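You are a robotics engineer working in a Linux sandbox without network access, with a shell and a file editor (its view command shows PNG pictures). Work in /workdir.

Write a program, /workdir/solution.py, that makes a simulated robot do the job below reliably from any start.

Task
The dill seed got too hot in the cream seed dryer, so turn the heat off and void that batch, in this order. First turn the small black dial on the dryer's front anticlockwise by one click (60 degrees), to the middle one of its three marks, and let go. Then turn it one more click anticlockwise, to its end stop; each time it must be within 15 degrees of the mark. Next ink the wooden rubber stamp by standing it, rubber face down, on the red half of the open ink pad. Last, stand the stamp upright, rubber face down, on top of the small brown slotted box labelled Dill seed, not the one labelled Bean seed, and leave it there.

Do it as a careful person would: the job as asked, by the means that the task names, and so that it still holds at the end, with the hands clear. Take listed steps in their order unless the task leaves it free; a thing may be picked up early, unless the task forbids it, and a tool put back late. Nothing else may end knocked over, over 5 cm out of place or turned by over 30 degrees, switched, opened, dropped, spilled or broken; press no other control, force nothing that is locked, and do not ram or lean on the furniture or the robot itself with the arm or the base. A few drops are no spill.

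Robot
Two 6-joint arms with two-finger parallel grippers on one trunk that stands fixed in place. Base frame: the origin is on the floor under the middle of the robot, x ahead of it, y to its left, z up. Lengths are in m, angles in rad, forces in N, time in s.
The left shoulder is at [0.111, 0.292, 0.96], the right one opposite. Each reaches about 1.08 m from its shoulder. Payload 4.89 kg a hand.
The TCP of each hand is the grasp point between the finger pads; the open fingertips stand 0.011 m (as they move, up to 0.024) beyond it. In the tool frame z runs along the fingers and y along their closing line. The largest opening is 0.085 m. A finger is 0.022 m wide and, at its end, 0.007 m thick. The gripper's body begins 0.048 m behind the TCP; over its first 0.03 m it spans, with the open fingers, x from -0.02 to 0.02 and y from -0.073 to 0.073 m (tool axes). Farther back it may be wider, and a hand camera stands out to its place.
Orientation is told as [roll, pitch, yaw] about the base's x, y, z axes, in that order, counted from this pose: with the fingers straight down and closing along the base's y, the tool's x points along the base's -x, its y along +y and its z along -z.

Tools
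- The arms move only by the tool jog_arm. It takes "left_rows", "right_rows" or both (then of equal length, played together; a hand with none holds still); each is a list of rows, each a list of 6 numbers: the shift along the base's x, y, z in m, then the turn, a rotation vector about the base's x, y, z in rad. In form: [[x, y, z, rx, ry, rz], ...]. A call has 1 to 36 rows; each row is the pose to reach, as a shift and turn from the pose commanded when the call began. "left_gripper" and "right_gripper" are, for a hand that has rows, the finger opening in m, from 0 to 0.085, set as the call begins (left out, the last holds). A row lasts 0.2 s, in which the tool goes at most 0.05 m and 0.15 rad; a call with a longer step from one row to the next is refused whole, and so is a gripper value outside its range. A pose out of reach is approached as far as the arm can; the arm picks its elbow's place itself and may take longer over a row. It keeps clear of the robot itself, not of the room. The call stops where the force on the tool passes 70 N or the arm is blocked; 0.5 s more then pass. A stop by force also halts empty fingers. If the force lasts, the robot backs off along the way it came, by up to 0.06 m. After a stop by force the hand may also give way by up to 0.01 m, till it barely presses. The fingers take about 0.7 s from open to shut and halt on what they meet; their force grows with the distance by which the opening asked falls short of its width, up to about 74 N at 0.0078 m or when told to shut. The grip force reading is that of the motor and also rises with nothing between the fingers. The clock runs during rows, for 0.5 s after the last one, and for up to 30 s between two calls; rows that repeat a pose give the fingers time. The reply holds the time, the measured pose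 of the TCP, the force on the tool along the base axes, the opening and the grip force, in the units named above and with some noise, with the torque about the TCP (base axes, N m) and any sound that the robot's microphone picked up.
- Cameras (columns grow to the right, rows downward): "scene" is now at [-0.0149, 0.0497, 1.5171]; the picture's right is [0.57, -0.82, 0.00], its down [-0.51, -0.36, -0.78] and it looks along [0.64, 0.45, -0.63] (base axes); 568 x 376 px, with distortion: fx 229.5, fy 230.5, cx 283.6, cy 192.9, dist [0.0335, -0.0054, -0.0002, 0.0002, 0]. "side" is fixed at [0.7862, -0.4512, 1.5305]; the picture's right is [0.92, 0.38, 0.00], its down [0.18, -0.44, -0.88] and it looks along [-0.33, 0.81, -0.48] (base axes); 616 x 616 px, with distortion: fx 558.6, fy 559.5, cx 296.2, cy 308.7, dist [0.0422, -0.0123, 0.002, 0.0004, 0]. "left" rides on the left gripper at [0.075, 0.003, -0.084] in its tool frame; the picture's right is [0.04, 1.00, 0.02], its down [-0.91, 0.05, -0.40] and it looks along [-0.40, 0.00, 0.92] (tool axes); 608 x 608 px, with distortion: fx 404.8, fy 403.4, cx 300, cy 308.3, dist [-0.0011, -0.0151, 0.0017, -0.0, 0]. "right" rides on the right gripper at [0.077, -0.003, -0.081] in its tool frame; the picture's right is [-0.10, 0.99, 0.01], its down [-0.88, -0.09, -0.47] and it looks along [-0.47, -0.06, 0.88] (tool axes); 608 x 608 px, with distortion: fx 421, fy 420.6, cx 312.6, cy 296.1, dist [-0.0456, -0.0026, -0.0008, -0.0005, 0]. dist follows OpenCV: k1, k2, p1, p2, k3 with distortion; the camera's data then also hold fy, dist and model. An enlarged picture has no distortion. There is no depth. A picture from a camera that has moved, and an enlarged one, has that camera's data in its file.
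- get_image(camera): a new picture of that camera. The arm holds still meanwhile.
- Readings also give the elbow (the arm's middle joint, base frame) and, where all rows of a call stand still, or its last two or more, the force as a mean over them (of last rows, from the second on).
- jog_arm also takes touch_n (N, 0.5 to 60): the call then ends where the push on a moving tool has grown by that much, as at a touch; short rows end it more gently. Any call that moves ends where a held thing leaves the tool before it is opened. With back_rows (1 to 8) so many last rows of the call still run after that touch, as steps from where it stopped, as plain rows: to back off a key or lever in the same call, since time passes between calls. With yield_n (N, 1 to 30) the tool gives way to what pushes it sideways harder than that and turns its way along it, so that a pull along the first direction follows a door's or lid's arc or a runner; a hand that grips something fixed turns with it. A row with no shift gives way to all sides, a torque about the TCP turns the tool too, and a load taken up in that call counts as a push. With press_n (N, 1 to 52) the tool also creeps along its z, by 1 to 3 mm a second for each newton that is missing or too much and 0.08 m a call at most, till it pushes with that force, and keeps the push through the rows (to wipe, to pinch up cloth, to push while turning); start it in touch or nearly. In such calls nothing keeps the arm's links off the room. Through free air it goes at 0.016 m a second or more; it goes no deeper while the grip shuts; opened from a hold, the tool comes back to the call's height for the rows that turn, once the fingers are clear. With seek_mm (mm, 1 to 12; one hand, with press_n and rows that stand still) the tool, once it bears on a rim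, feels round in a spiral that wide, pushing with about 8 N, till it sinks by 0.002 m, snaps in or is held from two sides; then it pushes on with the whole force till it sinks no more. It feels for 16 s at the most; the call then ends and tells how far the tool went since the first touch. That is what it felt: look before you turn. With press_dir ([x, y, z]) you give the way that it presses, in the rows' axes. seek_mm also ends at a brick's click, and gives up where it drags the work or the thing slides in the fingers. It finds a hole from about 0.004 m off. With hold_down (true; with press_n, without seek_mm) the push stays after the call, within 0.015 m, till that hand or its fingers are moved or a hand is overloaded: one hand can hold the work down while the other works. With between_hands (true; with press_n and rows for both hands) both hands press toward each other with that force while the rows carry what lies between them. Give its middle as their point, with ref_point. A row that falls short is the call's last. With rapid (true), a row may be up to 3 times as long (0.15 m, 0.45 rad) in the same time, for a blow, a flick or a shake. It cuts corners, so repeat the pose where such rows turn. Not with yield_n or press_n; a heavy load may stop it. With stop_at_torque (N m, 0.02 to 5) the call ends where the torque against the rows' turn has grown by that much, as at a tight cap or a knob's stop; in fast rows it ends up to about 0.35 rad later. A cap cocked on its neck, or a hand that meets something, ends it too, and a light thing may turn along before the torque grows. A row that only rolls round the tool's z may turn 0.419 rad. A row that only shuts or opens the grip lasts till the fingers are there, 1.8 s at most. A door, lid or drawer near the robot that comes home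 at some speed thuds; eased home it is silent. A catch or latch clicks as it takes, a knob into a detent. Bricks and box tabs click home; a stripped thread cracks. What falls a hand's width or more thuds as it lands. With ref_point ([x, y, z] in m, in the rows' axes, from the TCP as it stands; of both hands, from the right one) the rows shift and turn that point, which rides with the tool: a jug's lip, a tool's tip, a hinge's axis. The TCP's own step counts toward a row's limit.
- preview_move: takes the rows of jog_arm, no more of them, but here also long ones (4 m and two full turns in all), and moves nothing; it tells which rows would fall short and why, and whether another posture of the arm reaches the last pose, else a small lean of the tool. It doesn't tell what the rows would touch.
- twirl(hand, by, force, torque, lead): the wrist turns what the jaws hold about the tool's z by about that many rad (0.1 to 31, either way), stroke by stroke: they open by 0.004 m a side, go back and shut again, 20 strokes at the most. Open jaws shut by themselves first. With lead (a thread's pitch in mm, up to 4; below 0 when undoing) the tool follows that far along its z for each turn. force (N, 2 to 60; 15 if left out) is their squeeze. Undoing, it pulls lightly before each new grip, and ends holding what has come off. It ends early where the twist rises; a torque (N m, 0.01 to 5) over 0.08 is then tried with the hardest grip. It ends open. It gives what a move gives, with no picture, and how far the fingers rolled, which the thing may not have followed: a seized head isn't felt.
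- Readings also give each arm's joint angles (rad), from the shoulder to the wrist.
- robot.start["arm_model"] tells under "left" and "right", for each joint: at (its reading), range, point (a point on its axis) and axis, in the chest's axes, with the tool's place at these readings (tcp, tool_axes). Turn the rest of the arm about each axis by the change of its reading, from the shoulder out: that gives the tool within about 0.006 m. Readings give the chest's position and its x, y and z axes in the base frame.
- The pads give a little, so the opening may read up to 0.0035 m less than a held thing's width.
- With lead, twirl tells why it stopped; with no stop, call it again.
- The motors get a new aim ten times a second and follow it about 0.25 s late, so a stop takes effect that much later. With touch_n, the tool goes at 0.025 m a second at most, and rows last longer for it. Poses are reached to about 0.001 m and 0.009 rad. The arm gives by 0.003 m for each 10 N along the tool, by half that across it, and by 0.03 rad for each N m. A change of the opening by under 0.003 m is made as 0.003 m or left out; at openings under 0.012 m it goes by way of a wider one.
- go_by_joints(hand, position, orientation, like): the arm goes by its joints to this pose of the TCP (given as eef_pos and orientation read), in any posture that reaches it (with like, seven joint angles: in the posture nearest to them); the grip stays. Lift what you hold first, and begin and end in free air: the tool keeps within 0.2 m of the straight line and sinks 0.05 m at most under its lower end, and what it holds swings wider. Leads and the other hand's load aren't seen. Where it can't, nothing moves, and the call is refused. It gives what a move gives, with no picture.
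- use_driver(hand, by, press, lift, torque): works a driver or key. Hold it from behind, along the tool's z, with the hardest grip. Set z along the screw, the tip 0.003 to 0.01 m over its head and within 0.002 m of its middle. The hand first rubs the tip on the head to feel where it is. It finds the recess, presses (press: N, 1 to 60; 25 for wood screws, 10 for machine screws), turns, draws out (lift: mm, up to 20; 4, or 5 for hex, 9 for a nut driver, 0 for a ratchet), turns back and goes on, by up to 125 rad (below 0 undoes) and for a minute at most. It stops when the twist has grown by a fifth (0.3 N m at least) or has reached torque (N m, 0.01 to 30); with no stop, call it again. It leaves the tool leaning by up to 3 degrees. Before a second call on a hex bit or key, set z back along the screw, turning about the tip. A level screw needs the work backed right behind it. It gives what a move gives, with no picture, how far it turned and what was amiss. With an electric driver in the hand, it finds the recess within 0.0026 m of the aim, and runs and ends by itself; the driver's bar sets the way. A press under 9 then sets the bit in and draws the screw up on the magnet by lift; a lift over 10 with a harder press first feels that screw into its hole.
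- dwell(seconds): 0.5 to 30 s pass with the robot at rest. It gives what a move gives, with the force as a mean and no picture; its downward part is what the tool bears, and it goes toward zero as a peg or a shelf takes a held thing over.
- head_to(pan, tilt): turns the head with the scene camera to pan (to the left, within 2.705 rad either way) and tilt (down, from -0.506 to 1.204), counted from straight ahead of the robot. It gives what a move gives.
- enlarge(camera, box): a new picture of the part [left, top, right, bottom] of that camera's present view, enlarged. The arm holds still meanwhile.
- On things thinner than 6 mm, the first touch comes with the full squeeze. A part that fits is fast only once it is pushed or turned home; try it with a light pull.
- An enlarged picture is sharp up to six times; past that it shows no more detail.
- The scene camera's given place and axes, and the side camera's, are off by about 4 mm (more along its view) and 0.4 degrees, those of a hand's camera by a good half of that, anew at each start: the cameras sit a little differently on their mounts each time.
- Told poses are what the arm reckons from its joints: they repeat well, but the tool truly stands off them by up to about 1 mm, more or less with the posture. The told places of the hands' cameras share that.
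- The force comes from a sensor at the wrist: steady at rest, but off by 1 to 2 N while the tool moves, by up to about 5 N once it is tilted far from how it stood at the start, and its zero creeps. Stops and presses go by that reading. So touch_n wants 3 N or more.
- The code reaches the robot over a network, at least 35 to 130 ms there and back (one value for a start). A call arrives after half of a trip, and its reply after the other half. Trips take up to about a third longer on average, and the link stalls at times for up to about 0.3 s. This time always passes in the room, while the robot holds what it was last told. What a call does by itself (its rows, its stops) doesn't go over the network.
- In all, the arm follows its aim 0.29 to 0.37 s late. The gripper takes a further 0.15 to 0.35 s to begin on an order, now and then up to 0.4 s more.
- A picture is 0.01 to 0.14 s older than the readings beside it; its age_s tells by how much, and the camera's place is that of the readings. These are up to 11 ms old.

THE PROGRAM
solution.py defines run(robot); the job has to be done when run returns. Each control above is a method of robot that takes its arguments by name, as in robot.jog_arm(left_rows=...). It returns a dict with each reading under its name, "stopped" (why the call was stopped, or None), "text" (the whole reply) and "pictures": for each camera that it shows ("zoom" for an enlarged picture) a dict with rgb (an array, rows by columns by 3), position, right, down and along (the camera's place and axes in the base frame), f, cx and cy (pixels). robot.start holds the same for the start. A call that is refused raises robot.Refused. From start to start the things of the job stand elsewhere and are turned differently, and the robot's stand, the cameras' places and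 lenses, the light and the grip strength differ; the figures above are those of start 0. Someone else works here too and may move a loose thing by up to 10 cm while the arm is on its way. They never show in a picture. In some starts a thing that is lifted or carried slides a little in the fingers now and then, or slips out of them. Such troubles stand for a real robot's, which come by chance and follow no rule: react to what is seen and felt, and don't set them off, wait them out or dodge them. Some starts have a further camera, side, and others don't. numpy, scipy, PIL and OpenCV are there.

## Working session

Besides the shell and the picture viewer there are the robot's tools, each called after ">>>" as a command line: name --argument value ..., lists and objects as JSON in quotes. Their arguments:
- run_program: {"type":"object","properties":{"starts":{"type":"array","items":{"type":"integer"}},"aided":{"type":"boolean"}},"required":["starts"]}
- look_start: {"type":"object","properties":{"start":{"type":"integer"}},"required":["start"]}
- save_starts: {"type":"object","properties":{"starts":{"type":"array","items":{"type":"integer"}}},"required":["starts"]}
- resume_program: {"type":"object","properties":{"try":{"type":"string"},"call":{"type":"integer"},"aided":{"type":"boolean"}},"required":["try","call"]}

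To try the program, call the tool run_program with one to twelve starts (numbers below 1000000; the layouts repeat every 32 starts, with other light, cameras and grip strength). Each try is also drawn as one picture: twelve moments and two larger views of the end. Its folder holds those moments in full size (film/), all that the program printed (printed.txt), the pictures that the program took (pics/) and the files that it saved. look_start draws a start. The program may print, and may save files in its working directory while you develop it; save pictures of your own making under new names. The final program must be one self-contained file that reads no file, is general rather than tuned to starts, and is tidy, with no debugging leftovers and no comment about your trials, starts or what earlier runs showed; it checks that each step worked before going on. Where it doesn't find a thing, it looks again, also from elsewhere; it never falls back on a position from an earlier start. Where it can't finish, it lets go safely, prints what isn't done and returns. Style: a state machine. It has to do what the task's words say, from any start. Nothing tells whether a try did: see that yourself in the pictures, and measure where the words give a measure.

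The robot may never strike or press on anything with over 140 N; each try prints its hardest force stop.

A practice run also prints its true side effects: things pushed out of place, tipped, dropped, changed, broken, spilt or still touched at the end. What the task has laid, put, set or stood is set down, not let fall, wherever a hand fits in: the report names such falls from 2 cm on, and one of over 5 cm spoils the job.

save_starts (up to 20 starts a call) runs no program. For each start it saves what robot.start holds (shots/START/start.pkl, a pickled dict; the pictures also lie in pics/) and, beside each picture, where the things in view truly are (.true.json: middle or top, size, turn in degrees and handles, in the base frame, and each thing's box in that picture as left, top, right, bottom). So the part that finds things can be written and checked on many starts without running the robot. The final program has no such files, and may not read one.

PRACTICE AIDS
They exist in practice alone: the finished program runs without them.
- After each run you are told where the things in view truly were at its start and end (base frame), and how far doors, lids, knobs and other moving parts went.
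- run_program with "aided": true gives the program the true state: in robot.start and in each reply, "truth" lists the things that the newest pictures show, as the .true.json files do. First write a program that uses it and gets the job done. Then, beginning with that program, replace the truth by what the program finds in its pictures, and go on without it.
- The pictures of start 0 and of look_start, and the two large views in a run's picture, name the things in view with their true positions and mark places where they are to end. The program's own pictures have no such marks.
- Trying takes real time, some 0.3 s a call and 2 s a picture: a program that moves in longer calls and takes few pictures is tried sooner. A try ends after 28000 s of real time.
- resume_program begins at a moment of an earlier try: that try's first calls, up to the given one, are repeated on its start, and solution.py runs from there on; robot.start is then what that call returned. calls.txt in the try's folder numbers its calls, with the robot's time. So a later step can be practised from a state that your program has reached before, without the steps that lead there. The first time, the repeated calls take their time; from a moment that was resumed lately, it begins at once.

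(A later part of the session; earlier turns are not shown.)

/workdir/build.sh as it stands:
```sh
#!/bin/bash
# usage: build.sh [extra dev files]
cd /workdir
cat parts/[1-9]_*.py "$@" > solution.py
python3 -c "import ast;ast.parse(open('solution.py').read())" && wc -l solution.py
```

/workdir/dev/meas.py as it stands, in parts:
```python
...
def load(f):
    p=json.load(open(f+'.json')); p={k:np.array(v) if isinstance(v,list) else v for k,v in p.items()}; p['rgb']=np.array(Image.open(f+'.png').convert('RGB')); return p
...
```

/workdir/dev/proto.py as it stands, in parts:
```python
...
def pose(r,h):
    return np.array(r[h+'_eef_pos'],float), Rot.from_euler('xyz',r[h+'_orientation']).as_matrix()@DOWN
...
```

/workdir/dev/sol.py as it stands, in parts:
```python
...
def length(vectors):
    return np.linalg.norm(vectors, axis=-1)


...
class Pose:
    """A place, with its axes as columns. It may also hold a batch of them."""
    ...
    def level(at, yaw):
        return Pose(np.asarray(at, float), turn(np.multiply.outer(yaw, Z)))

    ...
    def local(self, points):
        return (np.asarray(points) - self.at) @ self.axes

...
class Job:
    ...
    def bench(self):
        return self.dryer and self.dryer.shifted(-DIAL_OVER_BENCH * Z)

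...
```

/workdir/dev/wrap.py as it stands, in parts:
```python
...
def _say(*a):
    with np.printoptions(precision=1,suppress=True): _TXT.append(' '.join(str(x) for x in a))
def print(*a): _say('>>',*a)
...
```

```bash
cd /workdir && cat > dev/moved.py <<'E'


# ---- development: spoil the belief about where things are, once each, to practise finding them again
_rng=np.random.default_rng(); _DONE=set()
def _elsewhere(job,pose,clear):
    for _ in range(300):
        a=_rng.uniform(0,6.28); d=_rng.uniform(0.02,0.1); p=Pose.level(pose.at+d*np.array([np.cos(a),np.sin(a),0]),pose.yaw+_rng.uniform(-.4,.4))
        others=[t for t in [*job.tops.values(),*job.other_boxes] if t is not pose]
        if -0.15<job.bench.local(p.at)[0]<0.02 and all(length((p.at-t.at)[:2])>clear for t in others):
            _say('>> MOVED',round(d*1000)); return p
    return pose
_pick=Job.pick_stamp; _car=Job.carry_stamp
def _p(self):
    if 'stamp' not in _DONE: _DONE.add('stamp'); self.stamp=_elsewhere(self,self.stamp,0.07)
    return _pick(self)
def _c(self):
    if self.todo[0] not in _DONE: _DONE.add(self.todo[0]); self.tops[self.todo[0]]=_elsewhere(self,self.target,0.1)
    return _car(self)
Job.pick_stamp=_p; Job.carry_stamp=_c; Job.MOST_SETBACKS=4
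E
./build.sh dev/wrap.py dev/moved.py
```

```text
1512 solution.py
```

>>> run_program --starts '[48,71,66,69,76,72]' --aided true

```text
start 48: the program ran to its end; ended at 317 s after 119 calls; force stops 0; side effects: none; picture: runs/010_start48/film.png
truly, at the start (base frame, m): seed dryer heat dial middle [0.252, 0.777, 1.108], turned to 60.0 degrees (shut -60.0, open 60.0); rubber stamp middle [0.631, 0.35, 0.895], turned 35.0 degrees; ink pad top [0.677, 0.177, 0.87], turned 41.0 degrees; seed drying box middle [0.546, 0.41, 0.871], turned -73.0 degrees; seed dryer start key middle [0.395, 0.63, 1.108], slid to -0.0 (shut 0.0, open 0.003); seed dryer door middle [0.336, 0.708, 0.968], turned to 0.0 degrees (shut 0.0, open 100.0); seed dryer middle [0.434, 0.802, 0.998], turned -47.0 degrees
truly, at the end (base frame, m): seed dryer heat dial middle [0.252, 0.777, 1.108], turned to -59.9 degrees (shut -60.0, open 60.0); rubber stamp middle [0.545, 0.41, 0.925], turned 106.0 degrees; ink pad top [0.677, 0.177, 0.87], turned 41.0 degrees; seed drying box middle [0.546, 0.41, 0.871], turned -73.0 degrees; seed dryer start key middle [0.395, 0.63, 1.108], slid to -0.0 (shut 0.0, open 0.003); seed dryer door middle [0.336, 0.708, 0.968], turned to 0.0 degrees (shut 0.0, open 100.0); seed dryer middle [0.434, 0.802, 0.998], turned -47.0 degrees; seed drying box middle [0.416, 0.486, 0.871], turned -47.0 degrees
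truly, parts that move: seed dryer heat dial turns from -60 (shut) to 60 (open) degrees: 60 at the start, -59.9 to 60 on the way, -59.9 at the end; seed dryer start key slides from 0 (shut) to 3 (open) mm: -0 at the start, -0 to -0 on the way, -0 at the end; seed dryer door turns from 0 (shut) to 100 (open) degrees: 0 at the start, 0 to 0 on the way, 0 at the end; disc polisher start key slides from 0 (shut) to 3 (open) mm: -0 at the start, -0 to -0 on the way, -0 at the end; disc polisher lid turns from 0 (shut) to 95 (open) degrees: -0 at the start, -0 to -0 on the way, -0 at the end; tape eraser erase key slides from 0 (shut) to 3 (open) mm: -0 at the start, -0 to -0 on the way, -0 at the end; badge press arm turns from 0 (shut) to 32 (open) degrees: -0 at the start, -0 to -0 on the way, -0 at the end
MOVED 93
MOVED 84
MOVED 36
The job is done. cpu 135

start 71: the program ran to its end; ended at 280 s after 114 calls; force stops 0; side effects: none; picture: runs/010_start71/film.png
truly, at the start (base frame, m): seed dryer heat dial middle [0.788, 0.404, 1.111], turned to 60.0 degrees (shut -60.0, open 60.0); rubber stamp middle [0.665, -0.122, 0.898], turned -77.0 degrees; ink pad top [0.812, -0.215, 0.873], turned 79.0 degrees; seed drying box middle [0.738, -0.063, 0.874], turned -100.0 degrees; seed dryer start key middle [0.797, 0.199, 1.111], slid to -0.0 (shut 0.0, open 0.003)
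truly, at the end (base frame, m): seed dryer heat dial middle [0.788, 0.404, 1.111], turned to -60.0 degrees (shut -60.0, open 60.0); rubber stamp middle [0.813, -0.083, 0.928], turned -102.0 degrees; ink pad top [0.813, -0.215, 0.873], turned 79.0 degrees; seed drying box middle [0.815, -0.083, 0.874], turned -102.0 degrees
truly, parts that move: seed dryer heat dial turns from -60 (shut) to 60 (open) degrees: 60 at the start, -60 to 60 on the way, -60 at the end; seed dryer start key slides from 0 (shut) to 3 (open) mm: -0 at the start, -0 to -0 on the way, -0 at the end; seed dryer door turns from 0 (shut) to 100 (open) degrees: 0 at the start, 0 to 0 on the way, 0 at the end; disc polisher start key slides from 0 (shut) to 3 (open) mm: -0 at the start, -0 to -0 on the way, -0 at the end; disc polisher lid turns from 0 (shut) to 95 (open) degrees: -0 at the start, -0 to -0 on the way, -0 at the end; tape eraser erase key slides from 0 (shut) to 3 (open) mm: -0 at the start, -0 to -0 on the way, -0 at the end; badge press arm turns from 0 (shut) to 32 (open) degrees: -0 at the start, -0 to -0 on the way, -0 at the end
MOVED 77
MOVED 53
MOVED 39
The job is done. cpu 94

start 66: the program ran to its end; ended at 291 s after 114 calls; force stops 0; side effects: none; picture: runs/010_start66/film.png
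truly, at the start (base frame, m): seed dryer heat dial middle [0.73, 0.362, 1.107], turned to 60.0 degrees (shut -60.0, open 60.0); rubber stamp middle [0.627, -0.219, 0.894], turned 50.0 degrees; ink pad top [0.7, -0.349, 0.869], turned 88.0 degrees; seed drying box middle [0.678, -0.069, 0.87], turned -179.0 degrees
truly, at the end (base frame, m): seed dryer heat dial middle [0.73, 0.362, 1.107], turned to -59.8 degrees (shut -60.0, open 60.0); rubber stamp middle [0.677, -0.068, 0.924], turned 1.0 degrees; ink pad top [0.701, -0.349, 0.869], turned 88.0 degrees; seed drying box middle [0.679, -0.069, 0.87], turned -179.0 degrees
truly, parts that move: seed dryer heat dial turns from -60 (shut) to 60 (open) degrees: 60 at the start, -59.8 to 60 on the way, -59.8 at the end; seed dryer start key slides from 0 (shut) to 3 (open) mm: -0 at the start, -0 to -0 on the way, -0 at the end; seed dryer door turns from 0 (shut) to 100 (open) degrees: 0 at the start, 0 to 0 on the way, 0 at the end; disc polisher start key slides from 0 (shut) to 3 (open) mm: -0 at the start, -0 to -0 on the way, -0 at the end; disc polisher lid turns from 0 (shut) to 95 (open) degrees: -0 at the start, -0 to -0 on the way, -0 at the end; tape eraser erase key slides from 0 (shut) to 3 (open) mm: -0 at the start, -0 to -0 on the way, -0 at the end; badge press arm turns from 0 (shut) to 32 (open) degrees: -0 at the start, -0 to -0 on the way, -0 at the end
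MOVED 53
MOVED 93
MOVED 84
The job is done. cpu 107

start 69: the program ran to its end; ended at 258 s after 102 calls; force stops 0; side effects: none; picture: runs/010_start69/film.png
truly, at the start (base frame, m): seed dryer heat dial middle [0.824, -0.187, 1.102], turned to 60.0 degrees (shut -60.0, open 60.0); rubber stamp middle [0.424, -0.582, 0.889], turned 71.0 degrees; ink pad top [0.328, -0.717, 0.864], turned -41.0 degrees; seed drying box middle [0.492, -0.469, 0.865], turned 153.0 degrees
truly, at the end (base frame, m): seed dryer heat dial middle [0.824, -0.187, 1.102], turned to -59.9 degrees (shut -60.0, open 60.0); rubber stamp middle [0.491, -0.468, 0.919], turned 153.0 degrees; ink pad top [0.328, -0.717, 0.864], turned -41.0 degrees; seed drying box middle [0.492, -0.469, 0.865], turned 152.0 degrees; seed dryer start key middle [0.692, -0.344, 1.102], slid to -0.0 (shut 0.0, open 0.003)
truly, parts that move: seed dryer heat dial turns from -60 (shut) to 60 (open) degrees: 60 at the start, -60 to 60 on the way, -59.9 at the end; seed dryer start key slides from 0 (shut) to 3 (open) mm: -0 at the start, -0 to -0 on the way, -0 at the end; seed dryer door turns from 0 (shut) to 100 (open) degrees: 0 at the start, 0 to 0 on the way, 0 at the end; disc polisher start key slides from 0 (shut) to 3 (open) mm: -0 at the start, -0 to -0 on the way, -0 at the end; disc polisher lid turns from 0 (shut) to 95 (open) degrees: -0 at the start, -0 to -0 on the way, -0 at the end; tape eraser erase key slides from 0 (shut) to 3 (open) mm: -0 at the start, -0 to -0 on the way, -0 at the end; badge press arm turns from 0 (shut) to 32 (open) degrees: -0 at the start, -0 to -0 on the way, -0 at the end
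MOVED 27
MOVED 35
MOVED 26
The job is done. cpu 93

start 76: the program ran to its end; ended at 262 s after 106 calls; force stops 0; side effects: none; picture: runs/010_start76/film.png
truly, at the start (base frame, m): seed dryer heat dial middle [0.764, 0.424, 1.112], turned to 60.0 degrees (shut -60.0, open 60.0); rubber stamp middle [0.735, -0.131, 0.899], turned -70.0 degrees; ink pad top [0.711, -0.334, 0.874], turned 37.0 degrees; seed drying box middle [0.739, -0.026, 0.875], turned 12.0 degrees
truly, at the end (base frame, m): seed dryer heat dial middle [0.764, 0.424, 1.112], turned to -60.0 degrees (shut -60.0, open 60.0); rubber stamp middle [0.74, -0.027, 0.929], turned -167.0 degrees; ink pad top [0.711, -0.334, 0.874], turned 37.0 degrees; seed drying box middle [0.74, -0.026, 0.875], turned 12.0 degrees
truly, parts that move: seed dryer heat dial turns from -60 (shut) to 60 (open) degrees: 60 at the start, -60 to 60 on the way, -60 at the end; seed dryer start key slides from 0 (shut) to 3 (open) mm: -0 at the start, -0 to -0 on the way, -0 at the end; seed dryer door turns from 0 (shut) to 100 (open) degrees: 0 at the start, 0 to 0 on the way, 0 at the end; disc polisher start key slides from 0 (shut) to 3 (open) mm: -0 at the start, -0 to -0 on the way, -0 at the end; disc polisher lid turns from 0 (shut) to 95 (open) degrees: -0 at the start, -0 to -0 on the way, -0 at the end; tape eraser erase key slides from 0 (shut) to 3 (open) mm: -0 at the start, -0 to -0 on the way, -0 at the end; badge press arm turns from 0 (shut) to 32 (open) degrees: -0 at the start, -0 to -0 on the way, -0 at the end
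MOVED 22
MOVED 73
MOVED 82
The job is done. cpu 108

start 72: the program ran to its end; ended at 251 s after 104 calls; force stops 0; side effects: none; picture: runs/010_start72/film.png
truly, at the start (base frame, m): seed dryer heat dial middle [0.755, 0.428, 1.122], turned to 60.0 degrees (shut -60.0, open 60.0); rubber stamp middle [0.656, -0.151, 0.909], turned 167.0 degrees; ink pad top [0.678, -0.263, 0.884], turned -122.0 degrees; seed drying box middle [0.778, -0.05, 0.885], turned 47.0 degrees
truly, at the end (base frame, m): seed dryer heat dial middle [0.755, 0.428, 1.122], turned to -59.6 degrees (shut -60.0, open 60.0); rubber stamp middle [0.778, -0.051, 0.939], turned -132.0 degrees; ink pad top [0.678, -0.263, 0.884], turned -122.0 degrees; seed drying box middle [0.778, -0.05, 0.885], turned 47.0 degrees
truly, parts that move: seed dryer heat dial turns from -60 (shut) to 60 (open) degrees: 60 at the start, -59.6 to 60 on the way, -59.6 at the end; seed dryer start key slides from 0 (shut) to 3 (open) mm: -0 at the start, -0 to -0 on the way, -0 at the end; seed dryer door turns from 0 (shut) to 100 (open) degrees: 0 at the start, 0 to 0 on the way, 0 at the end; disc polisher start key slides from 0 (shut) to 3 (open) mm: -0 at the start, -0 to -0 on the way, -0 at the end; disc polisher lid turns from 0 (shut) to 95 (open) degrees: -0 at the start, -0 to -0 on the way, -0 at the end; tape eraser erase key slides from 0 (shut) to 3 (open) mm: -0 at the start, -0 to -0 on the way, -0 at the end; badge press arm turns from 0 (shut) to 32 (open) degrees: -0 at the start, -0 to -0 on the way, -0 at the end
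MOVED 38
MOVED 57
MOVED 61
The job is done. cpu 91
```

```bash
cd /workdir && cat > dev/t_moves.py <<'E'
from t_common import *
for run in sorted(sum((glob.glob('/workdir/runs/'+a) for a in sys.argv[1:]),[])):
    seen={}; hist=[]
    for i,(n,k,r,state) in enumerate(pickle.load(open(run+'/log.pkl','rb'))):
        if 'left_eef_pos' in r: hist.append((i,state,r['left_eef_pos'],r['right_eef_pos']))
        for name in('ink pad','seed drying box'):
            for t in r.get('truth') or []:
                if t['name']!=name: continue
                c=np.array(t.get('centre') or t['top']); old=seen.setdefault(name,[])
                m=[o for o in old if length(o[0]-c)<0.008]
                if m: m[0][1]=i
                else:
                    if len(old)>=(2 if 'box' in name else 1):
                        print(run[-11:],name,'now',c*1000,'at call',i,state,'earlier',[(o[0]*1000,o[1]) for o in old])
                        for h in hist[-4:]: print('   ',h)
                    old.append([c,i])
E
cd dev && OMP_NUM_THREADS=1 python3 t_moves.py '010_start71'; sed -n '/Done: ink/,$p' ../runs/010_start71/trace.txt | cut -c1-110 | sed 's/ F .*//' | head -40
```

```text
010_start71 ink pad now [ 777. -209.  867.] at call 28 survey_bench earlier [(array([ 812., -215.,  873.]), 28)]
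    (24, 'turn_dial', [0.7331, 0.4363, 1.1293], [0.3795, -0.55, 1.3004])
    (26, 'check_dial', [0.6822, 0.4354, 1.1522], [0.3795, -0.55, 1.3004])
    (27, 'check_dial', [0.38, 0.55, 1.2997], [0.3795, -0.55, 1.3004])
    (28, 'survey_bench', [0.38, 0.5504, 1.2998], [0.6648, 0.0531, 1.1407])
010_start71 seed drying box now [815. -83. 874.] at call 62 pick_stamp earlier [(array([738., -63., 874.]), 61), (array([716.,  78., 874.]), 61)]
    (56, 'check_stamp', [0.3804, 0.5499, 1.2998], [0.6512, -0.0761, 1.0519])
    (58, 'check_stamp', [0.3804, 0.5498, 1.2998], [0.6534, -0.168, 1.0518])
    (60, 'pick_stamp', [0.3804, 0.5498, 1.2998], [0.6639, -0.1219, 0.9776])
    (62, 'pick_stamp', [0.3804, 0.5498, 1.2998], [0.6646, -0.1216, 0.9271])
>> Done: ink the stamp on the pad.
PICK_STAMP #83 right t 193.1 op 0.0852 0.0
    plan_pick #83 ('right', [0.0, 0.0, 6.0]) 0.6s
    stamp_in_place #85 (True, 0.57, 'err [1.7, -0.6, -3.0] tilt 1/0 dyaw 1')
    stamp_in_place #87 (True, 0.6, 'err [-1.0, -0.5, -0.1] tilt 1/0 dyaw 0')
>> MOVED 39
CARRY_STAMP #88 right t 212.9 op 0.0312 42.5
CHECK_LOAD #89 right t 217.2 op 0.0312 42.9
    slide_in #90 ('steady', 'err [-0.5, -0.1, -2.8] tilt 0/0 dyaw -1') 0.8s
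CARRY_STAMP #90 right t 217.2 op 0.0312 42.9
CHECK_LOAD #91 right t 221.1 op 0.0312 42.4
    slide_in #92 ('steady', 'err [-0.3, -0.3, -2.2] tilt 0/0 dyaw -1') 0.9s
FIND_TARGET #92 right t 221.1 op 0.0312 42.4
    find_tops #93 ('box', [(0.93, [-101, 160, 1])]) 2.0s
    spot_target #93 (False, 0.42, [-117, 26, 1])
    find_tops #95 ('box', [(0.89, [-100, 161, 1])]) 1.6s
    spot_target #95 (False, 0.36, [-117, 26, 1])
    find_tops #97 ('box', [(0.92, [-2, -1, 1]), (0.84, [-100, 148, 1])]) 2.0s
    read_label #98 Dill 0.0s
    spot_target #98 (True, 0.43, [-2, -1, 1])
CARRY_STAMP #98 right t 236.7 op 0.0312 42.1
CHECK_LOAD #99 right t 243.3 op 0.0312 41.8
    slide_in #100 ('steady', 'err [-0.1, -0.5, -2.4] tilt 0/0 dyaw -1') 0.7s
FIND_TARGET #100 right t 243.3 op 0.0312 41.8
    find_tops #101 ('box', [(0.83, [-2, -1, 1])]) 1.8s
    spot_target #101 (True, 0.83, [-2, -1, 1])
STAND_STAMP #101 right t 243.3 op 0.0312 41.8
   stop: stopped in row 16 (right hand): the force on the tool changed by as much as was asked; the
    find_tops #104 ('box', [(0.84, [-2, 0, 1])]) 1.6s
    spot_target #104 (True, 0.84, [-2, 0, 1])
CHECK_STAMP #106 right t 257.8 op 0.0516 0.1
    find_stamp #112 (0.52, 'err [0.5, -0.1, -3.2] tilt 2/0 dyaw -4') 3.4s
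    find_tops #112 ('box', [(0.96, [-101, 160, 1]), (0.82, [-2, 0, 1])]) 5.1s
    spot_target #112 (True, 0.82, [-2, 0, 1])
>> Done: stand the stamp on the Dill seed box.
WITHDRAW #112 right t 264.9 op 0.0852 0.0
>> The job is done.
```

```bash
cd /workdir && ls -la . parts dev && cat build.sh && wc -l parts/*.py
```

```text
.:
total 116
drwxr-xr-x  8 agent agent  4096 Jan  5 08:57 .
drwxr-xr-x 22 root  root   4096 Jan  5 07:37 ..
-rwxr-xr-x  1 agent agent   183 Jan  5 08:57 build.sh
drwxr-xr-x  2 agent agent  4096 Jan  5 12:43 dev
-rw-r--r--  1 agent agent   731 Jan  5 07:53 lst.py
-rw-r--r--  1 agent agent   852 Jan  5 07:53 lst2.py
-rw-r--r--  1 agent agent   440 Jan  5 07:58 mont.py
drwxr-xr-x  2 agent agent  4096 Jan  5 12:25 parts
drwxr-xr-x  2 agent agent  4096 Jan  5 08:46 pics
drwxr-xr-x 61 agent agent  4096 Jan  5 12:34 runs
drwxr-xr-x 22 agent agent  4096 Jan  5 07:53 shots
-rw-r--r--  1 agent agent 68263 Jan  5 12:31 solution.py
drwxr-xr-x  3 agent agent  4096 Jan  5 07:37 start0

dev:
total 196
drwxr-xr-x 2 agent agent  4096 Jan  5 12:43 .
drwxr-xr-x 8 agent agent  4096 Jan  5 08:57 ..
-rw-r--r-- 1 agent agent  1656 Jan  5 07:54 base.py
-rw-r--r-- 1 agent agent   745 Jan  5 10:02 drop.py
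-rw-r--r-- 1 agent agent   237 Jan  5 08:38 dump.py
-rw-r--r-- 1 agent agent   372 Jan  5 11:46 ed.py
-rw-r--r-- 1 agent agent  2506 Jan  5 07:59 kin.py
-rw-r--r-- 1 agent agent  2020 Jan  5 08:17 meas.py
-rw-r--r-- 1 agent agent   844 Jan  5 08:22 meas2.py
-rw-r--r-- 1 agent agent   989 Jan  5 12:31 moved.py
-rw-r--r-- 1 agent agent  7630 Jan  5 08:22 proto.py
-rw-r--r-- 1 agent agent 62598 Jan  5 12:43 sol.py
-rw-r--r-- 1 agent agent   616 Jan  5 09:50 t1.py
-rw-r--r-- 1 agent agent  1225 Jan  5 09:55 t2.py
-rw-r--r-- 1 agent agent   699 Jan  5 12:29 t3.py
-rw-r--r-- 1 agent agent   955 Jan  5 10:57 t4.py
-rw-r--r-- 1 agent agent  1058 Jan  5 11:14 t5.py
-rw-r--r-- 1 agent agent  3495 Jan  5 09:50 t_common.py
-rw-r--r-- 1 agent agent   907 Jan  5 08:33 t_dial.py
-rw-r--r-- 1 agent agent  1073 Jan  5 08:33 t_flat.py
-rw-r--r-- 1 agent agent   867 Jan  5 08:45 t_hand.py
-rw-r--r-- 1 agent agent   669 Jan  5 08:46 t_hand2.py
-rw-r--r-- 1 agent agent   936 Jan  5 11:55 t_lying.py
-rw-r--r-- 1 agent agent  1810 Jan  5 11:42 t_mount.py
-rw-r--r-- 1 agent agent  1183 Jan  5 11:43 t_mount2.py
-rw-r--r-- 1 agent agent   911 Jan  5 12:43 t_moves.py
-rw-r--r-- 1 agent agent   678 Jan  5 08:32 t_panel.py
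-rw-r--r-- 1 agent agent   850 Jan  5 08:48 t_place.py
-rw-r--r-- 1 agent agent  3504 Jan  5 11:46 t_plan.py
-rw-r--r-- 1 agent agent  1156 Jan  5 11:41 t_seat.py
-rw-r--r-- 1 agent agent   907 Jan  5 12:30 t_slide.py
-rw-r--r-- 1 agent agent  4676 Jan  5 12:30 wrap.py

parts:
total 76
drwxr-xr-x 2 agent agent  4096 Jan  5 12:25 .
drwxr-xr-x 8 agent agent  4096 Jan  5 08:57 ..
-rw-r--r-- 1 agent agent  3761 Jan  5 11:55 1_geometry.py
-rw-r--r-- 1 agent agent 14073 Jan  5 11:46 2_vision.py
-rw-r--r-- 1 agent agent 11013 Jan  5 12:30 3_stamp.py
-rw-r--r-- 1 agent agent 11490 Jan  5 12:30 4_arm.py
-rw-r--r-- 1 agent agent  3795 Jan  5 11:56 5_plan.py
-rw-r--r-- 1 agent agent 18466 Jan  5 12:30 6_job.py
#!/bin/bash
# usage: build.sh [extra dev files]
cd /workdir
cat parts/[1-9]_*.py "$@" > solution.py
python3 -c "import ast;ast.parse(open('solution.py').read())" && wc -l solution.py
  128 parts/1_geometry.py
  302 parts/2_vision.py
  216 parts/3_stamp.py
  241 parts/4_arm.py
   82 parts/5_plan.py
  429 parts/6_job.py
 1398 total
```

```bash
cd /workdir && cat parts/1_geometry.py parts/2_*.py
```

```text
"""Turn the seed dryer's heat off, ink the stamp and stand it on the Dill seed box.

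The job is a state machine (class Job). Things are found by fitting their shapes
to the pictures, and every step is checked in new pictures before the next begins.
Lengths are in m and angles in rad.
"""
import copy
import enum
import itertools
from dataclasses import dataclass

import cv2
import numpy as np
from scipy.spatial.transform import Rotation

MM = 0.001
DEG = np.pi / 180
X, Y, Z = np.eye(3)


# ------------------------------------------------------------------ geometry

def turn(vector):
    """The rotation matrix (or matrices) of a rotation vector."""
    return Rotation.from_rotvec(vector).as_matrix()


def turn_between(start, end):
    """The rotation vector, in base axes, that takes one set of axes to another."""
    return Rotation.from_matrix(end @ start.T).as_rotvec()


def length(vectors):
    return np.linalg.norm(vectors, axis=-1)


def dot(first, second):
    return np.einsum("...i,...i->...", first, second)


def unit(vectors):
    return vectors / (length(vectors)[..., None] + 1e-12)


def wrap(angle, period=2 * np.pi):
    return (angle + period / 2) % period - period / 2


def bearing(vector):
    return np.arctan2(vector[1], vector[0])


def lattice(xs, ys, zs):
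    """All points with these coordinates, as an array [x, y, z, 3]."""
    return np.stack(np.meshgrid(xs, ys, zs, indexing="ij"), -1)


def corners(xs, ys, zs):
    return lattice(xs, ys, zs).reshape(-1, 3)


@dataclass(eq=False)
class Pose:
    """A place, with its axes as columns. It may also hold a batch of them."""
    at: np.ndarray
    axes: np.ndarray

    @staticmethod
    def level(at, yaw):
        return Pose(np.asarray(at, float), turn(np.multiply.outer(yaw, Z)))

    @property
    def yaw(self):
        return bearing(self.axes[:, 0])

    @property
    def tilt(self):
        return np.arccos(np.clip(self.axes[2, 2], -1, 1))

    def place(self, points):
        """Where points given in this frame lie."""
        turned = np.asarray(points) @ np.swapaxes(self.axes, -1, -2)
        return turned + (self.at if self.at.ndim == 1 else self.at[:, None])

    def local(self, points):
        return (np.asarray(points) - self.at) @ self.axes

    def shifted(self, shift):
        return Pose(self.at + shift, self.axes)

    def backed(self, distance):
        return self.shifted(-distance * self.axes[:, 2])

    def inverse(self):
        return Pose(-self.at @ self.axes, self.axes.T)

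    def __matmul__(self, other):
        return Pose(self.place(other.at), self.axes @ other.axes)


def climb(score, start, spread, rounds=16, count=100):
    """Maximise a score that takes a batch of parameter rows; gives (row, score)."""
    random = np.random.default_rng(0)
    mean = best = np.asarray(start, float)
    shape = np.diag(np.square(spread))
    weights = np.log(count // 5 + 0.5) - np.log(np.arange(1, count // 5 + 1))
    weights /= weights.sum()
    for _ in range(rounds):
        trials = random.multivariate_normal(mean, shape, count)
        trials[:2] = best, mean
        scores = score(trials)
        order = np.argsort(-scores)[:len(weights)]
        best, steps = trials[order[0]], trials[order] - mean
        shape = 0.3 * shape + 0.7 * (steps.T * weights) @ steps
        mean = mean + weights @ steps
    return best, scores.max()


def peaks(values, count, radius):
    """The indices of the highest values that lie apart in the first two axes."""
    values, found = values.copy(), []
    for _ in range(count):
        index = np.unravel_index(values.argmax(), values.shape)
        found.append(index)
        values[tuple(slice(max(i - radius, 0), i + radius + 1) for i in index[:2])] = -np.inf
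    return found


# ------------------------------------------------------------------ pictures

class View:
    """A picture with its camera model, and a mask of what the hand hides in it."""

    def __init__(self, picture):
        self.camera = Pose(np.array(picture["position"], float),
                           np.array([picture[key] for key in ("right", "down", "along")]).T)
        self.focal = np.array([picture["f"], picture.get("fy", picture["f"])], float)
        self.centre = np.array([picture["cx"], picture["cy"]], float)
        self.dist = np.array(picture.get("dist", np.zeros(5)), float)
        self.rgb = np.asarray(picture["rgb"], np.float32) / 255
        self.size = np.array(self.rgb.shape[1::-1])
        self.open = np.ones(self.rgb.shape[:2], np.float32)

    def project(self, points):
        local = self.camera.local(points)
        depth = np.maximum(local[..., 2], 0.45 * length(local[..., :2]) + 1e-6)
        x, y = local[..., 0] / depth, local[..., 1] / depth
        if self.dist.any():
            k1, k2, p1, p2, k3 = self.dist
            r2 = x * x + y * y
            gain = 1 + r2 * (k1 + r2 * (k2 + r2 * k3))
            x, y = (x * gain + 2 * p1 * x * y + p2 * (r2 + 2 * x * x),
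                    y * gain + 2 * p2 * x * y + p1 * (r2 + 2 * y * y))
        return (np.stack([x, y], -1) * self.focal + self.centre).astype(np.float32)

    def ray(self, pixel):
        flat = (np.reshape(pixel, (1, 1, 2)) - self.centre) / self.focal
        x, y = cv2.undistortPoints(flat, np.eye(3), self.dist)[0, 0]
        return unit(self.camera.axes @ [x, y, 1])

    def colours(self, points):
        """The colours at a 2-D array of points, and whether each is in sight."""
        pixels = self.project(points)
        return sample(self.rgb, pixels), sample(self.open, pixels)

    def softened(self, place, width):
        """The same view, blurred by this width at a place."""
        view = copy.copy(self)
        view.rgb = blur(self.rgb, width * self.focal[0] / length(place - self.camera.at))
        return view

    def hide(self, points):
        hull = cv2.convexHull(self.project(points).astype(np.int32))
        cv2.fillConvexPoly(self.open, hull, 0)


def sample(image, pixels):
    return cv2.remap(image, pixels, None, cv2.INTER_LINEAR)


def blur(image, sigma):
    return cv2.GaussianBlur(image, (0, 0), sigma)


def edge_field(rgb, sigma):
    """How clear an edge each pixel shows, as a vector at twice the angle of its normal."""
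    smooth = np.log(blur(rgb, sigma) + 0.04)
    grey = smooth.mean(-1, keepdims=True)
    smooth = grey + 2.5 * (smooth - grey)
    dy, dx = np.gradient(smooth * sigma, axis=(0, 1))
    xx, yy, xy = dot(dx, dx), dot(dy, dy), dot(dx, dy)
    energy = xx + yy
    scale = 0.6 * energy + 0.6 * blur(energy, 2 * sigma) + 0.0008
    return np.dstack([xx - yy, 2 * xy]) / scale[..., None]


def agreement(edges, directions):
    """How well samples of an edge field run along these directions in the picture."""
    x, y = np.moveaxis(unit(directions), -1, 0)
    return edges[..., 0] * (y * y - x * x) - 2 * edges[..., 1] * x * y


# ------------------------------------------------------------------ dryer, pad and boxes

class Pattern:
    """How a thing looks: coloured points in its own frame."""

    def __init__(self, points, colours, marks):
        self.marks = marks  # parts in sight, and what a match counts for at each
        self.image = np.asarray(colours, np.float32)
        self.points, self.colours = points.reshape(-1, 3), self.image.reshape(-1, 3)

    def score(self, view, poses, scales=1.0):
        """For a batch of poses: the correlation with the picture, marked down where it is hidden."""
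        seen, weights = view.colours(poses.place(self.points * np.reshape(scales, (-1, 1, 1))))
        total = weights.sum(1)[:, None] + 1e-3
        seen -= (np.einsum("np,npc->nc", weights, seen) / total)[:, None]
        drawn = self.colours - (weights @ self.colours / total)[:, None]

        def product(first, second):
            return np.einsum("np,npc,npc->n", weights, first, second)

        spread = np.sqrt(product(seen, seen) * product(drawn, drawn)) + 1e-4 * len(self.points)
        return product(seen, drawn) / spread * np.interp(weights.mean(1), *self.marks)

    def score_map(self, colours, weights, quarters):
        """The same score at every point of a map, with the pattern turned by so many quarters."""
        image = np.rot90(self.image - self.colours.mean(0), quarters)
        colours = colours - np.float32(self.colours.mean())

        def mean(values, drawn=None):
            if drawn is None:
                return cv2.blur(weights * values, image.shape[1::-1])
            return cv2.filter2D(weights * values, -1, drawn / drawn.size)

        part = mean(1) + 1e-3
        product, seen_spread, drawn_spread = 0, mean(dot(colours, colours)), mean(1, dot(image, image))
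        for channel in range(3):
            seen, drawn = mean(colours[..., channel]), mean(1, image[..., channel])
            product += mean(colours[..., channel], image[..., channel]) - seen * drawn / part
            seen_spread -= seen * seen / part
            drawn_spread -= drawn * drawn / part
        return product / (np.sqrt(abs(seen_spread * drawn_spread)) + 1e-4) * np.interp(part, *self.marks)


def draw(us, vs, step, ground, patches, plane=(X, Y), marks=((0.1, 0.3), (0, 1))):
    """A flat pattern, given in mm; each patch is a colour and a test of (u, v)."""
    u, v = np.meshgrid(*(np.arange(low, high + step / 2, step) for low, high in (us, vs)),
                       indexing="ij")
    layers = []
    for du, dv in itertools.product(np.array([-3, -1, 1, 3]) * step / 8, repeat=2):
        layers.append(np.tile(ground, u.shape + (1,)))
        for colour, inside in patches:
            layers[-1][inside(u + du, v + dv)] = colour
    return Pattern(np.stack([u, v], -1) @ np.array(plane) * MM, np.mean(layers, 0), marks)


def oblong(u0, v0, half_u, half_v):
    return lambda u, v: (abs(u - u0) < half_u) & (abs(v - v0) < half_v)


def disc(u0, v0, radius):
    return lambda u, v: np.hypot(u - u0, v - v0) < radius


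CREAM, BLACK, WHITE = (0.7, 0.68, 0.62), (0.12, 0.12, 0.12), (0.85, 0.85, 0.8)

# The dryer's frame lies where the dial's axis meets the front: x into the dryer, z up.
# Dial angles count clockwise from straight up, which is about that x.
FRONT = (-Y, Z)
DIAL_OVER_BENCH = 0.252
DIAL_DISC_DEPTH, DIAL_BAR_DEPTH = 0.006, 0.021
PANEL = draw((-32, 236), (-24, 24), 4, CREAM,
             [(BLACK, disc(0, -2, 13)), ((0.12, 0.05, 0.03), oblong(105, 0, 40, 14)),
              ((0.55, 0.45, 0.25), oblong(105, 0, 34, 7)),
              ((0.2, 0.45, 0.25), oblong(205, -2, 20, 12))], FRONT, ((0, 1), (0, 1)))
DISPLAY = draw((59, 151), (-20, 20), 1, CREAM,
               [(BLACK, oblong(105, 0, 40, 14))], FRONT)
DIAL_DISC = draw((-14, 14), (-14, 14), 0.7, CREAM, [(BLACK, disc(0, 0, 12.3))], FRONT)
POINTER = draw((-2.8, 2.8), (-10, 11), 0.35, BLACK, [(WHITE, oblong(0, 7.8, 1.1, 4.2))], FRONT)

MAP_STEP, MAP_BLUR = 2, 1.2 * MM
TOP_MARKS = ((0.1, 0.35, 1), (0, 0.9, 1))
TOP_SEEN = 0.72

PAD_HEIGHT, PAD_HALF = 0.014, np.array([0.048, 0.029])
PAD = draw((-54, 54), (-36, 36), MAP_STEP, BLACK,
           [((0.65, 0.17, 0.18), oblong(0, 0, 49.5, 31))], marks=TOP_MARKS)

BOX_HEIGHT, BOX_HALF = 0.030, np.array([0.050, 0.035])
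BOX = draw((-48, 48), (-34, 34), MAP_STEP, (0.68, 0.54, 0.38),
           [((0.22, 0.16, 0.11), oblong(u, 14.5, 2.9, 19)) for u in np.linspace(-41, 41, 8)]
           + [(WHITE, oblong(-12.5, -19.5, 30, 9)), ((0.58, 0.58, 0.58), oblong(-12.5, -20.5, 25, 4.5)),
              ((0.8, 0.5, 0.6), disc(35, -19.5, 6))], marks=TOP_MARKS)
LABEL_CORNERS = corners([-0.043, 0.018], [-0.029, -0.010], 0)


def green_spots(view):
    """The pixels at the middle of the biggest green patches."""
    red, green, blue = np.moveaxis(blur(view.rgb, 1.0), -1, 0)
    mask = (green > 1.15 * red + 0.02) & (green > 1.08 * blue)
    _, _, stats, middles = cv2.connectedComponentsWithStats(mask.astype(np.uint8))
    return middles[1 + np.argsort(-stats[1:, cv2.CC_STAT_AREA])[:30]]


def fit_panel(view, guess):
    """Refine the dryer's frame on its panel; gives (pose, score)."""
    row, score = climb(lambda rows: PANEL.score(view, Pose.level(rows[:, :3], rows[:, 3])),
                       [*guess.at, guess.yaw], [0.008, 0.008, 0.006, 0.06], rounds=22)
    return Pose.level(row[:3], row[3]), score


def find_panel(view):
    """Try each green patch as the dryer's start key; gives the best (pose, score)."""
    guesses = []
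    for spot in green_spots(view):
        ray = view.ray(spot)
        reach, yaw, _ = corners(np.geomspace(0.3, 1.3, 30),
                                bearing(ray) + np.arange(-60, 61, 10) * DEG, 0).T
        poses = Pose.level(view.camera.at + reach[:, None] * ray, yaw)
        poses = poses.shifted(0.205 * poses.axes[:, :, 1])
        scores = PANEL.score(view, poses)
        guesses.append((Pose(poses.at[scores.argmax()], poses.axes[scores.argmax()]), scores.max()))
    guesses.sort(key=lambda guess: -guess[1])
    return best_of(fit_panel(view, pose) for pose, _ in guesses[:3])


def best_of(fits):
    return max(fits, key=lambda fit: fit[1], default=(None, -1.0))


def pointer_poses(dryer, angles):
    at = dryer.at - DIAL_BAR_DEPTH * dryer.axes[..., 0]
    return Pose(np.broadcast_to(at, (len(angles), 3)), dryer.axes @ turn(np.outer(angles, X)))


def read_dial(view, dryer):
    """The angle of the dial's white pointer; gives (angle, score)."""
    angle, across, up = corners(np.arange(-180, 180, 2) * DEG,
                                *[np.arange(-0.5, 0.6, 0.5) * MM] * 2).T
    poses = pointer_poses(dryer, angle).shifted(np.outer(across, dryer.axes[:, 1]) + np.outer(up, Z))
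    scores = POINTER.score(view, poses)
    return angle[scores.argmax()], scores.max()


def fit_dial(views, guess, angle, spread):
    """Refine the dryer's frame on its display and dial, at an angle if known; gives (pose, score)."""
    def score(rows):
        dryer, scales = Pose.level(rows[:, :3], rows[:, 3]), rows[:, 4]
        parts = [(DISPLAY, dryer), (DIAL_DISC, dryer.shifted(-DIAL_DISC_DEPTH / 2 * dryer.axes[..., 0]))]
        if angle is not None:
            parts.append((POINTER, pointer_poses(dryer, np.full(len(rows), angle))))
        scores = [part.score(view, poses, scales) for view in views for part, poses in parts]
        return np.mean(scores, 0) - 0.002 * np.square((scales - 1) / 0.015)

    row, fit = climb(score, [*guess.at, guess.yaw, 1], [spread] * 3 + [6 * spread, 0.004],
                     rounds=20, count=60)
    return Pose.level(row[:3], row[3]), fit


def fit_top(pattern, view, guess):
    """Refine the pose of a level top at a known height; gives (pose, score)."""
    view = view.softened(guess.at, MAP_BLUR)

    def poses(rows):
        return Pose.level(guess.at + rows[..., :3] * [1, 1, 0], guess.yaw + rows[..., 2])

    def score(rows):
        return pattern.score(view, poses(rows), rows[:, 3]) - 0.002 * np.square((rows[:, 3] - 1) / 0.02)

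    row, fit = climb(score, [0, 0, 0, 1], [0.002, 0.002, 0.03, 0.008], rounds=7, count=40)
    return poses(row), fit


def slide_top(pattern, view, guess):
    """Refine a rough guess, which on a box may be off by whole slots; gives (pose, score)."""
    top, _ = fit_top(pattern, view, guess)
    places = top.place(np.outer(np.arange(-50, 51) * MM, X))
    scores = pattern.score(view, Pose.level(places, np.full(len(places), top.yaw)))
    return fit_top(pattern, view, Pose(places[scores.argmax()], top.axes))


def find_tops(pattern, views, middle, half):
    """The (pose, score) of each level top like the pattern, within half of a middle pose."""
    rim = middle.place(corners(*np.outer(half + 0.06, [-1, 1]), 0))
    fits = []
    for view in views:
        guesses, soft = [], view.softened(middle.at, MAP_BLUR)
        for yaw in np.arange(0, 90, 7.5) * DEG:
            frame = Pose.level(middle.at, yaw)
            xs, ys = (np.arange(-end, end, MAP_STEP * MM) for end in frame.local(rim).max(0)[:2])
            points = frame.place(lattice(xs, ys, 0)[:, :, 0])
            within = (abs(middle.local(points)[..., :2]) < half).all(-1)
            colours, weights = soft.colours(points)
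            for quarters in range(4):
                scores = pattern.score_map(colours, weights, quarters) * within
                guesses += [(Pose.level(points[index], yaw + quarters * 90 * DEG), scores[index])
                            for index in peaks(scores, 2, 25) if scores[index] > TOP_SEEN - 0.15]
        fits += [slide_top(pattern, view, pose) for pose, _ in apart(guesses, 0.03)[:5]]
    return [fit for fit in apart(fits, 0.065) if fit[1] > TOP_SEEN]


def apart(fits, distance):
    """The (pose, score) pairs, best first, without those close to a better one."""
    kept = []
    for pose, score in sorted(fits, key=lambda fit: -fit[1]):
        if all(length(pose.at - other.at) > distance for other, _ in kept):
            kept.append((pose, score))
    return kept


def read_label(view, box):
    """'Dill', 'Bean' or None. Past the capital, Dill has tall letters and Bean none."""
    points = lattice(np.arange(-41, 16, 0.25), np.arange(-26.7, -12.3, 0.25), 0)[:, :, 0] * MM
    colours, in_sight = view.colours(box.place(points))
    shade = colours[..., :2].mean(-1)
    paper = cv2.morphologyEx(shade, cv2.MORPH_CLOSE, np.ones((15, 15)))
    darkness = 1 - shade / (paper + 1e-3)
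    ink = darkness > max(0.5 * np.percentile(darkness, 97), 0.12)
    if in_sight.min() < 0.5 or not 0.1 < ink.mean() < 0.45:
        return None
    (left, foot), (right, head) = np.percentile(np.argwhere(ink), [0.5, 99.5], axis=0).astype(int)
    wide, high = right - left, head - foot
    letters = ink[left + int(0.2 * wide):left + int(0.38 * wide)]
    tall = letters[:, foot + int(0.75 * high):head].mean()
    if letters[:, foot:foot + high // 2].mean() < 0.15 or 0.06 < tall < 0.14:
        return None
    return "Dill" if tall > 0.1 else "Bean"
```

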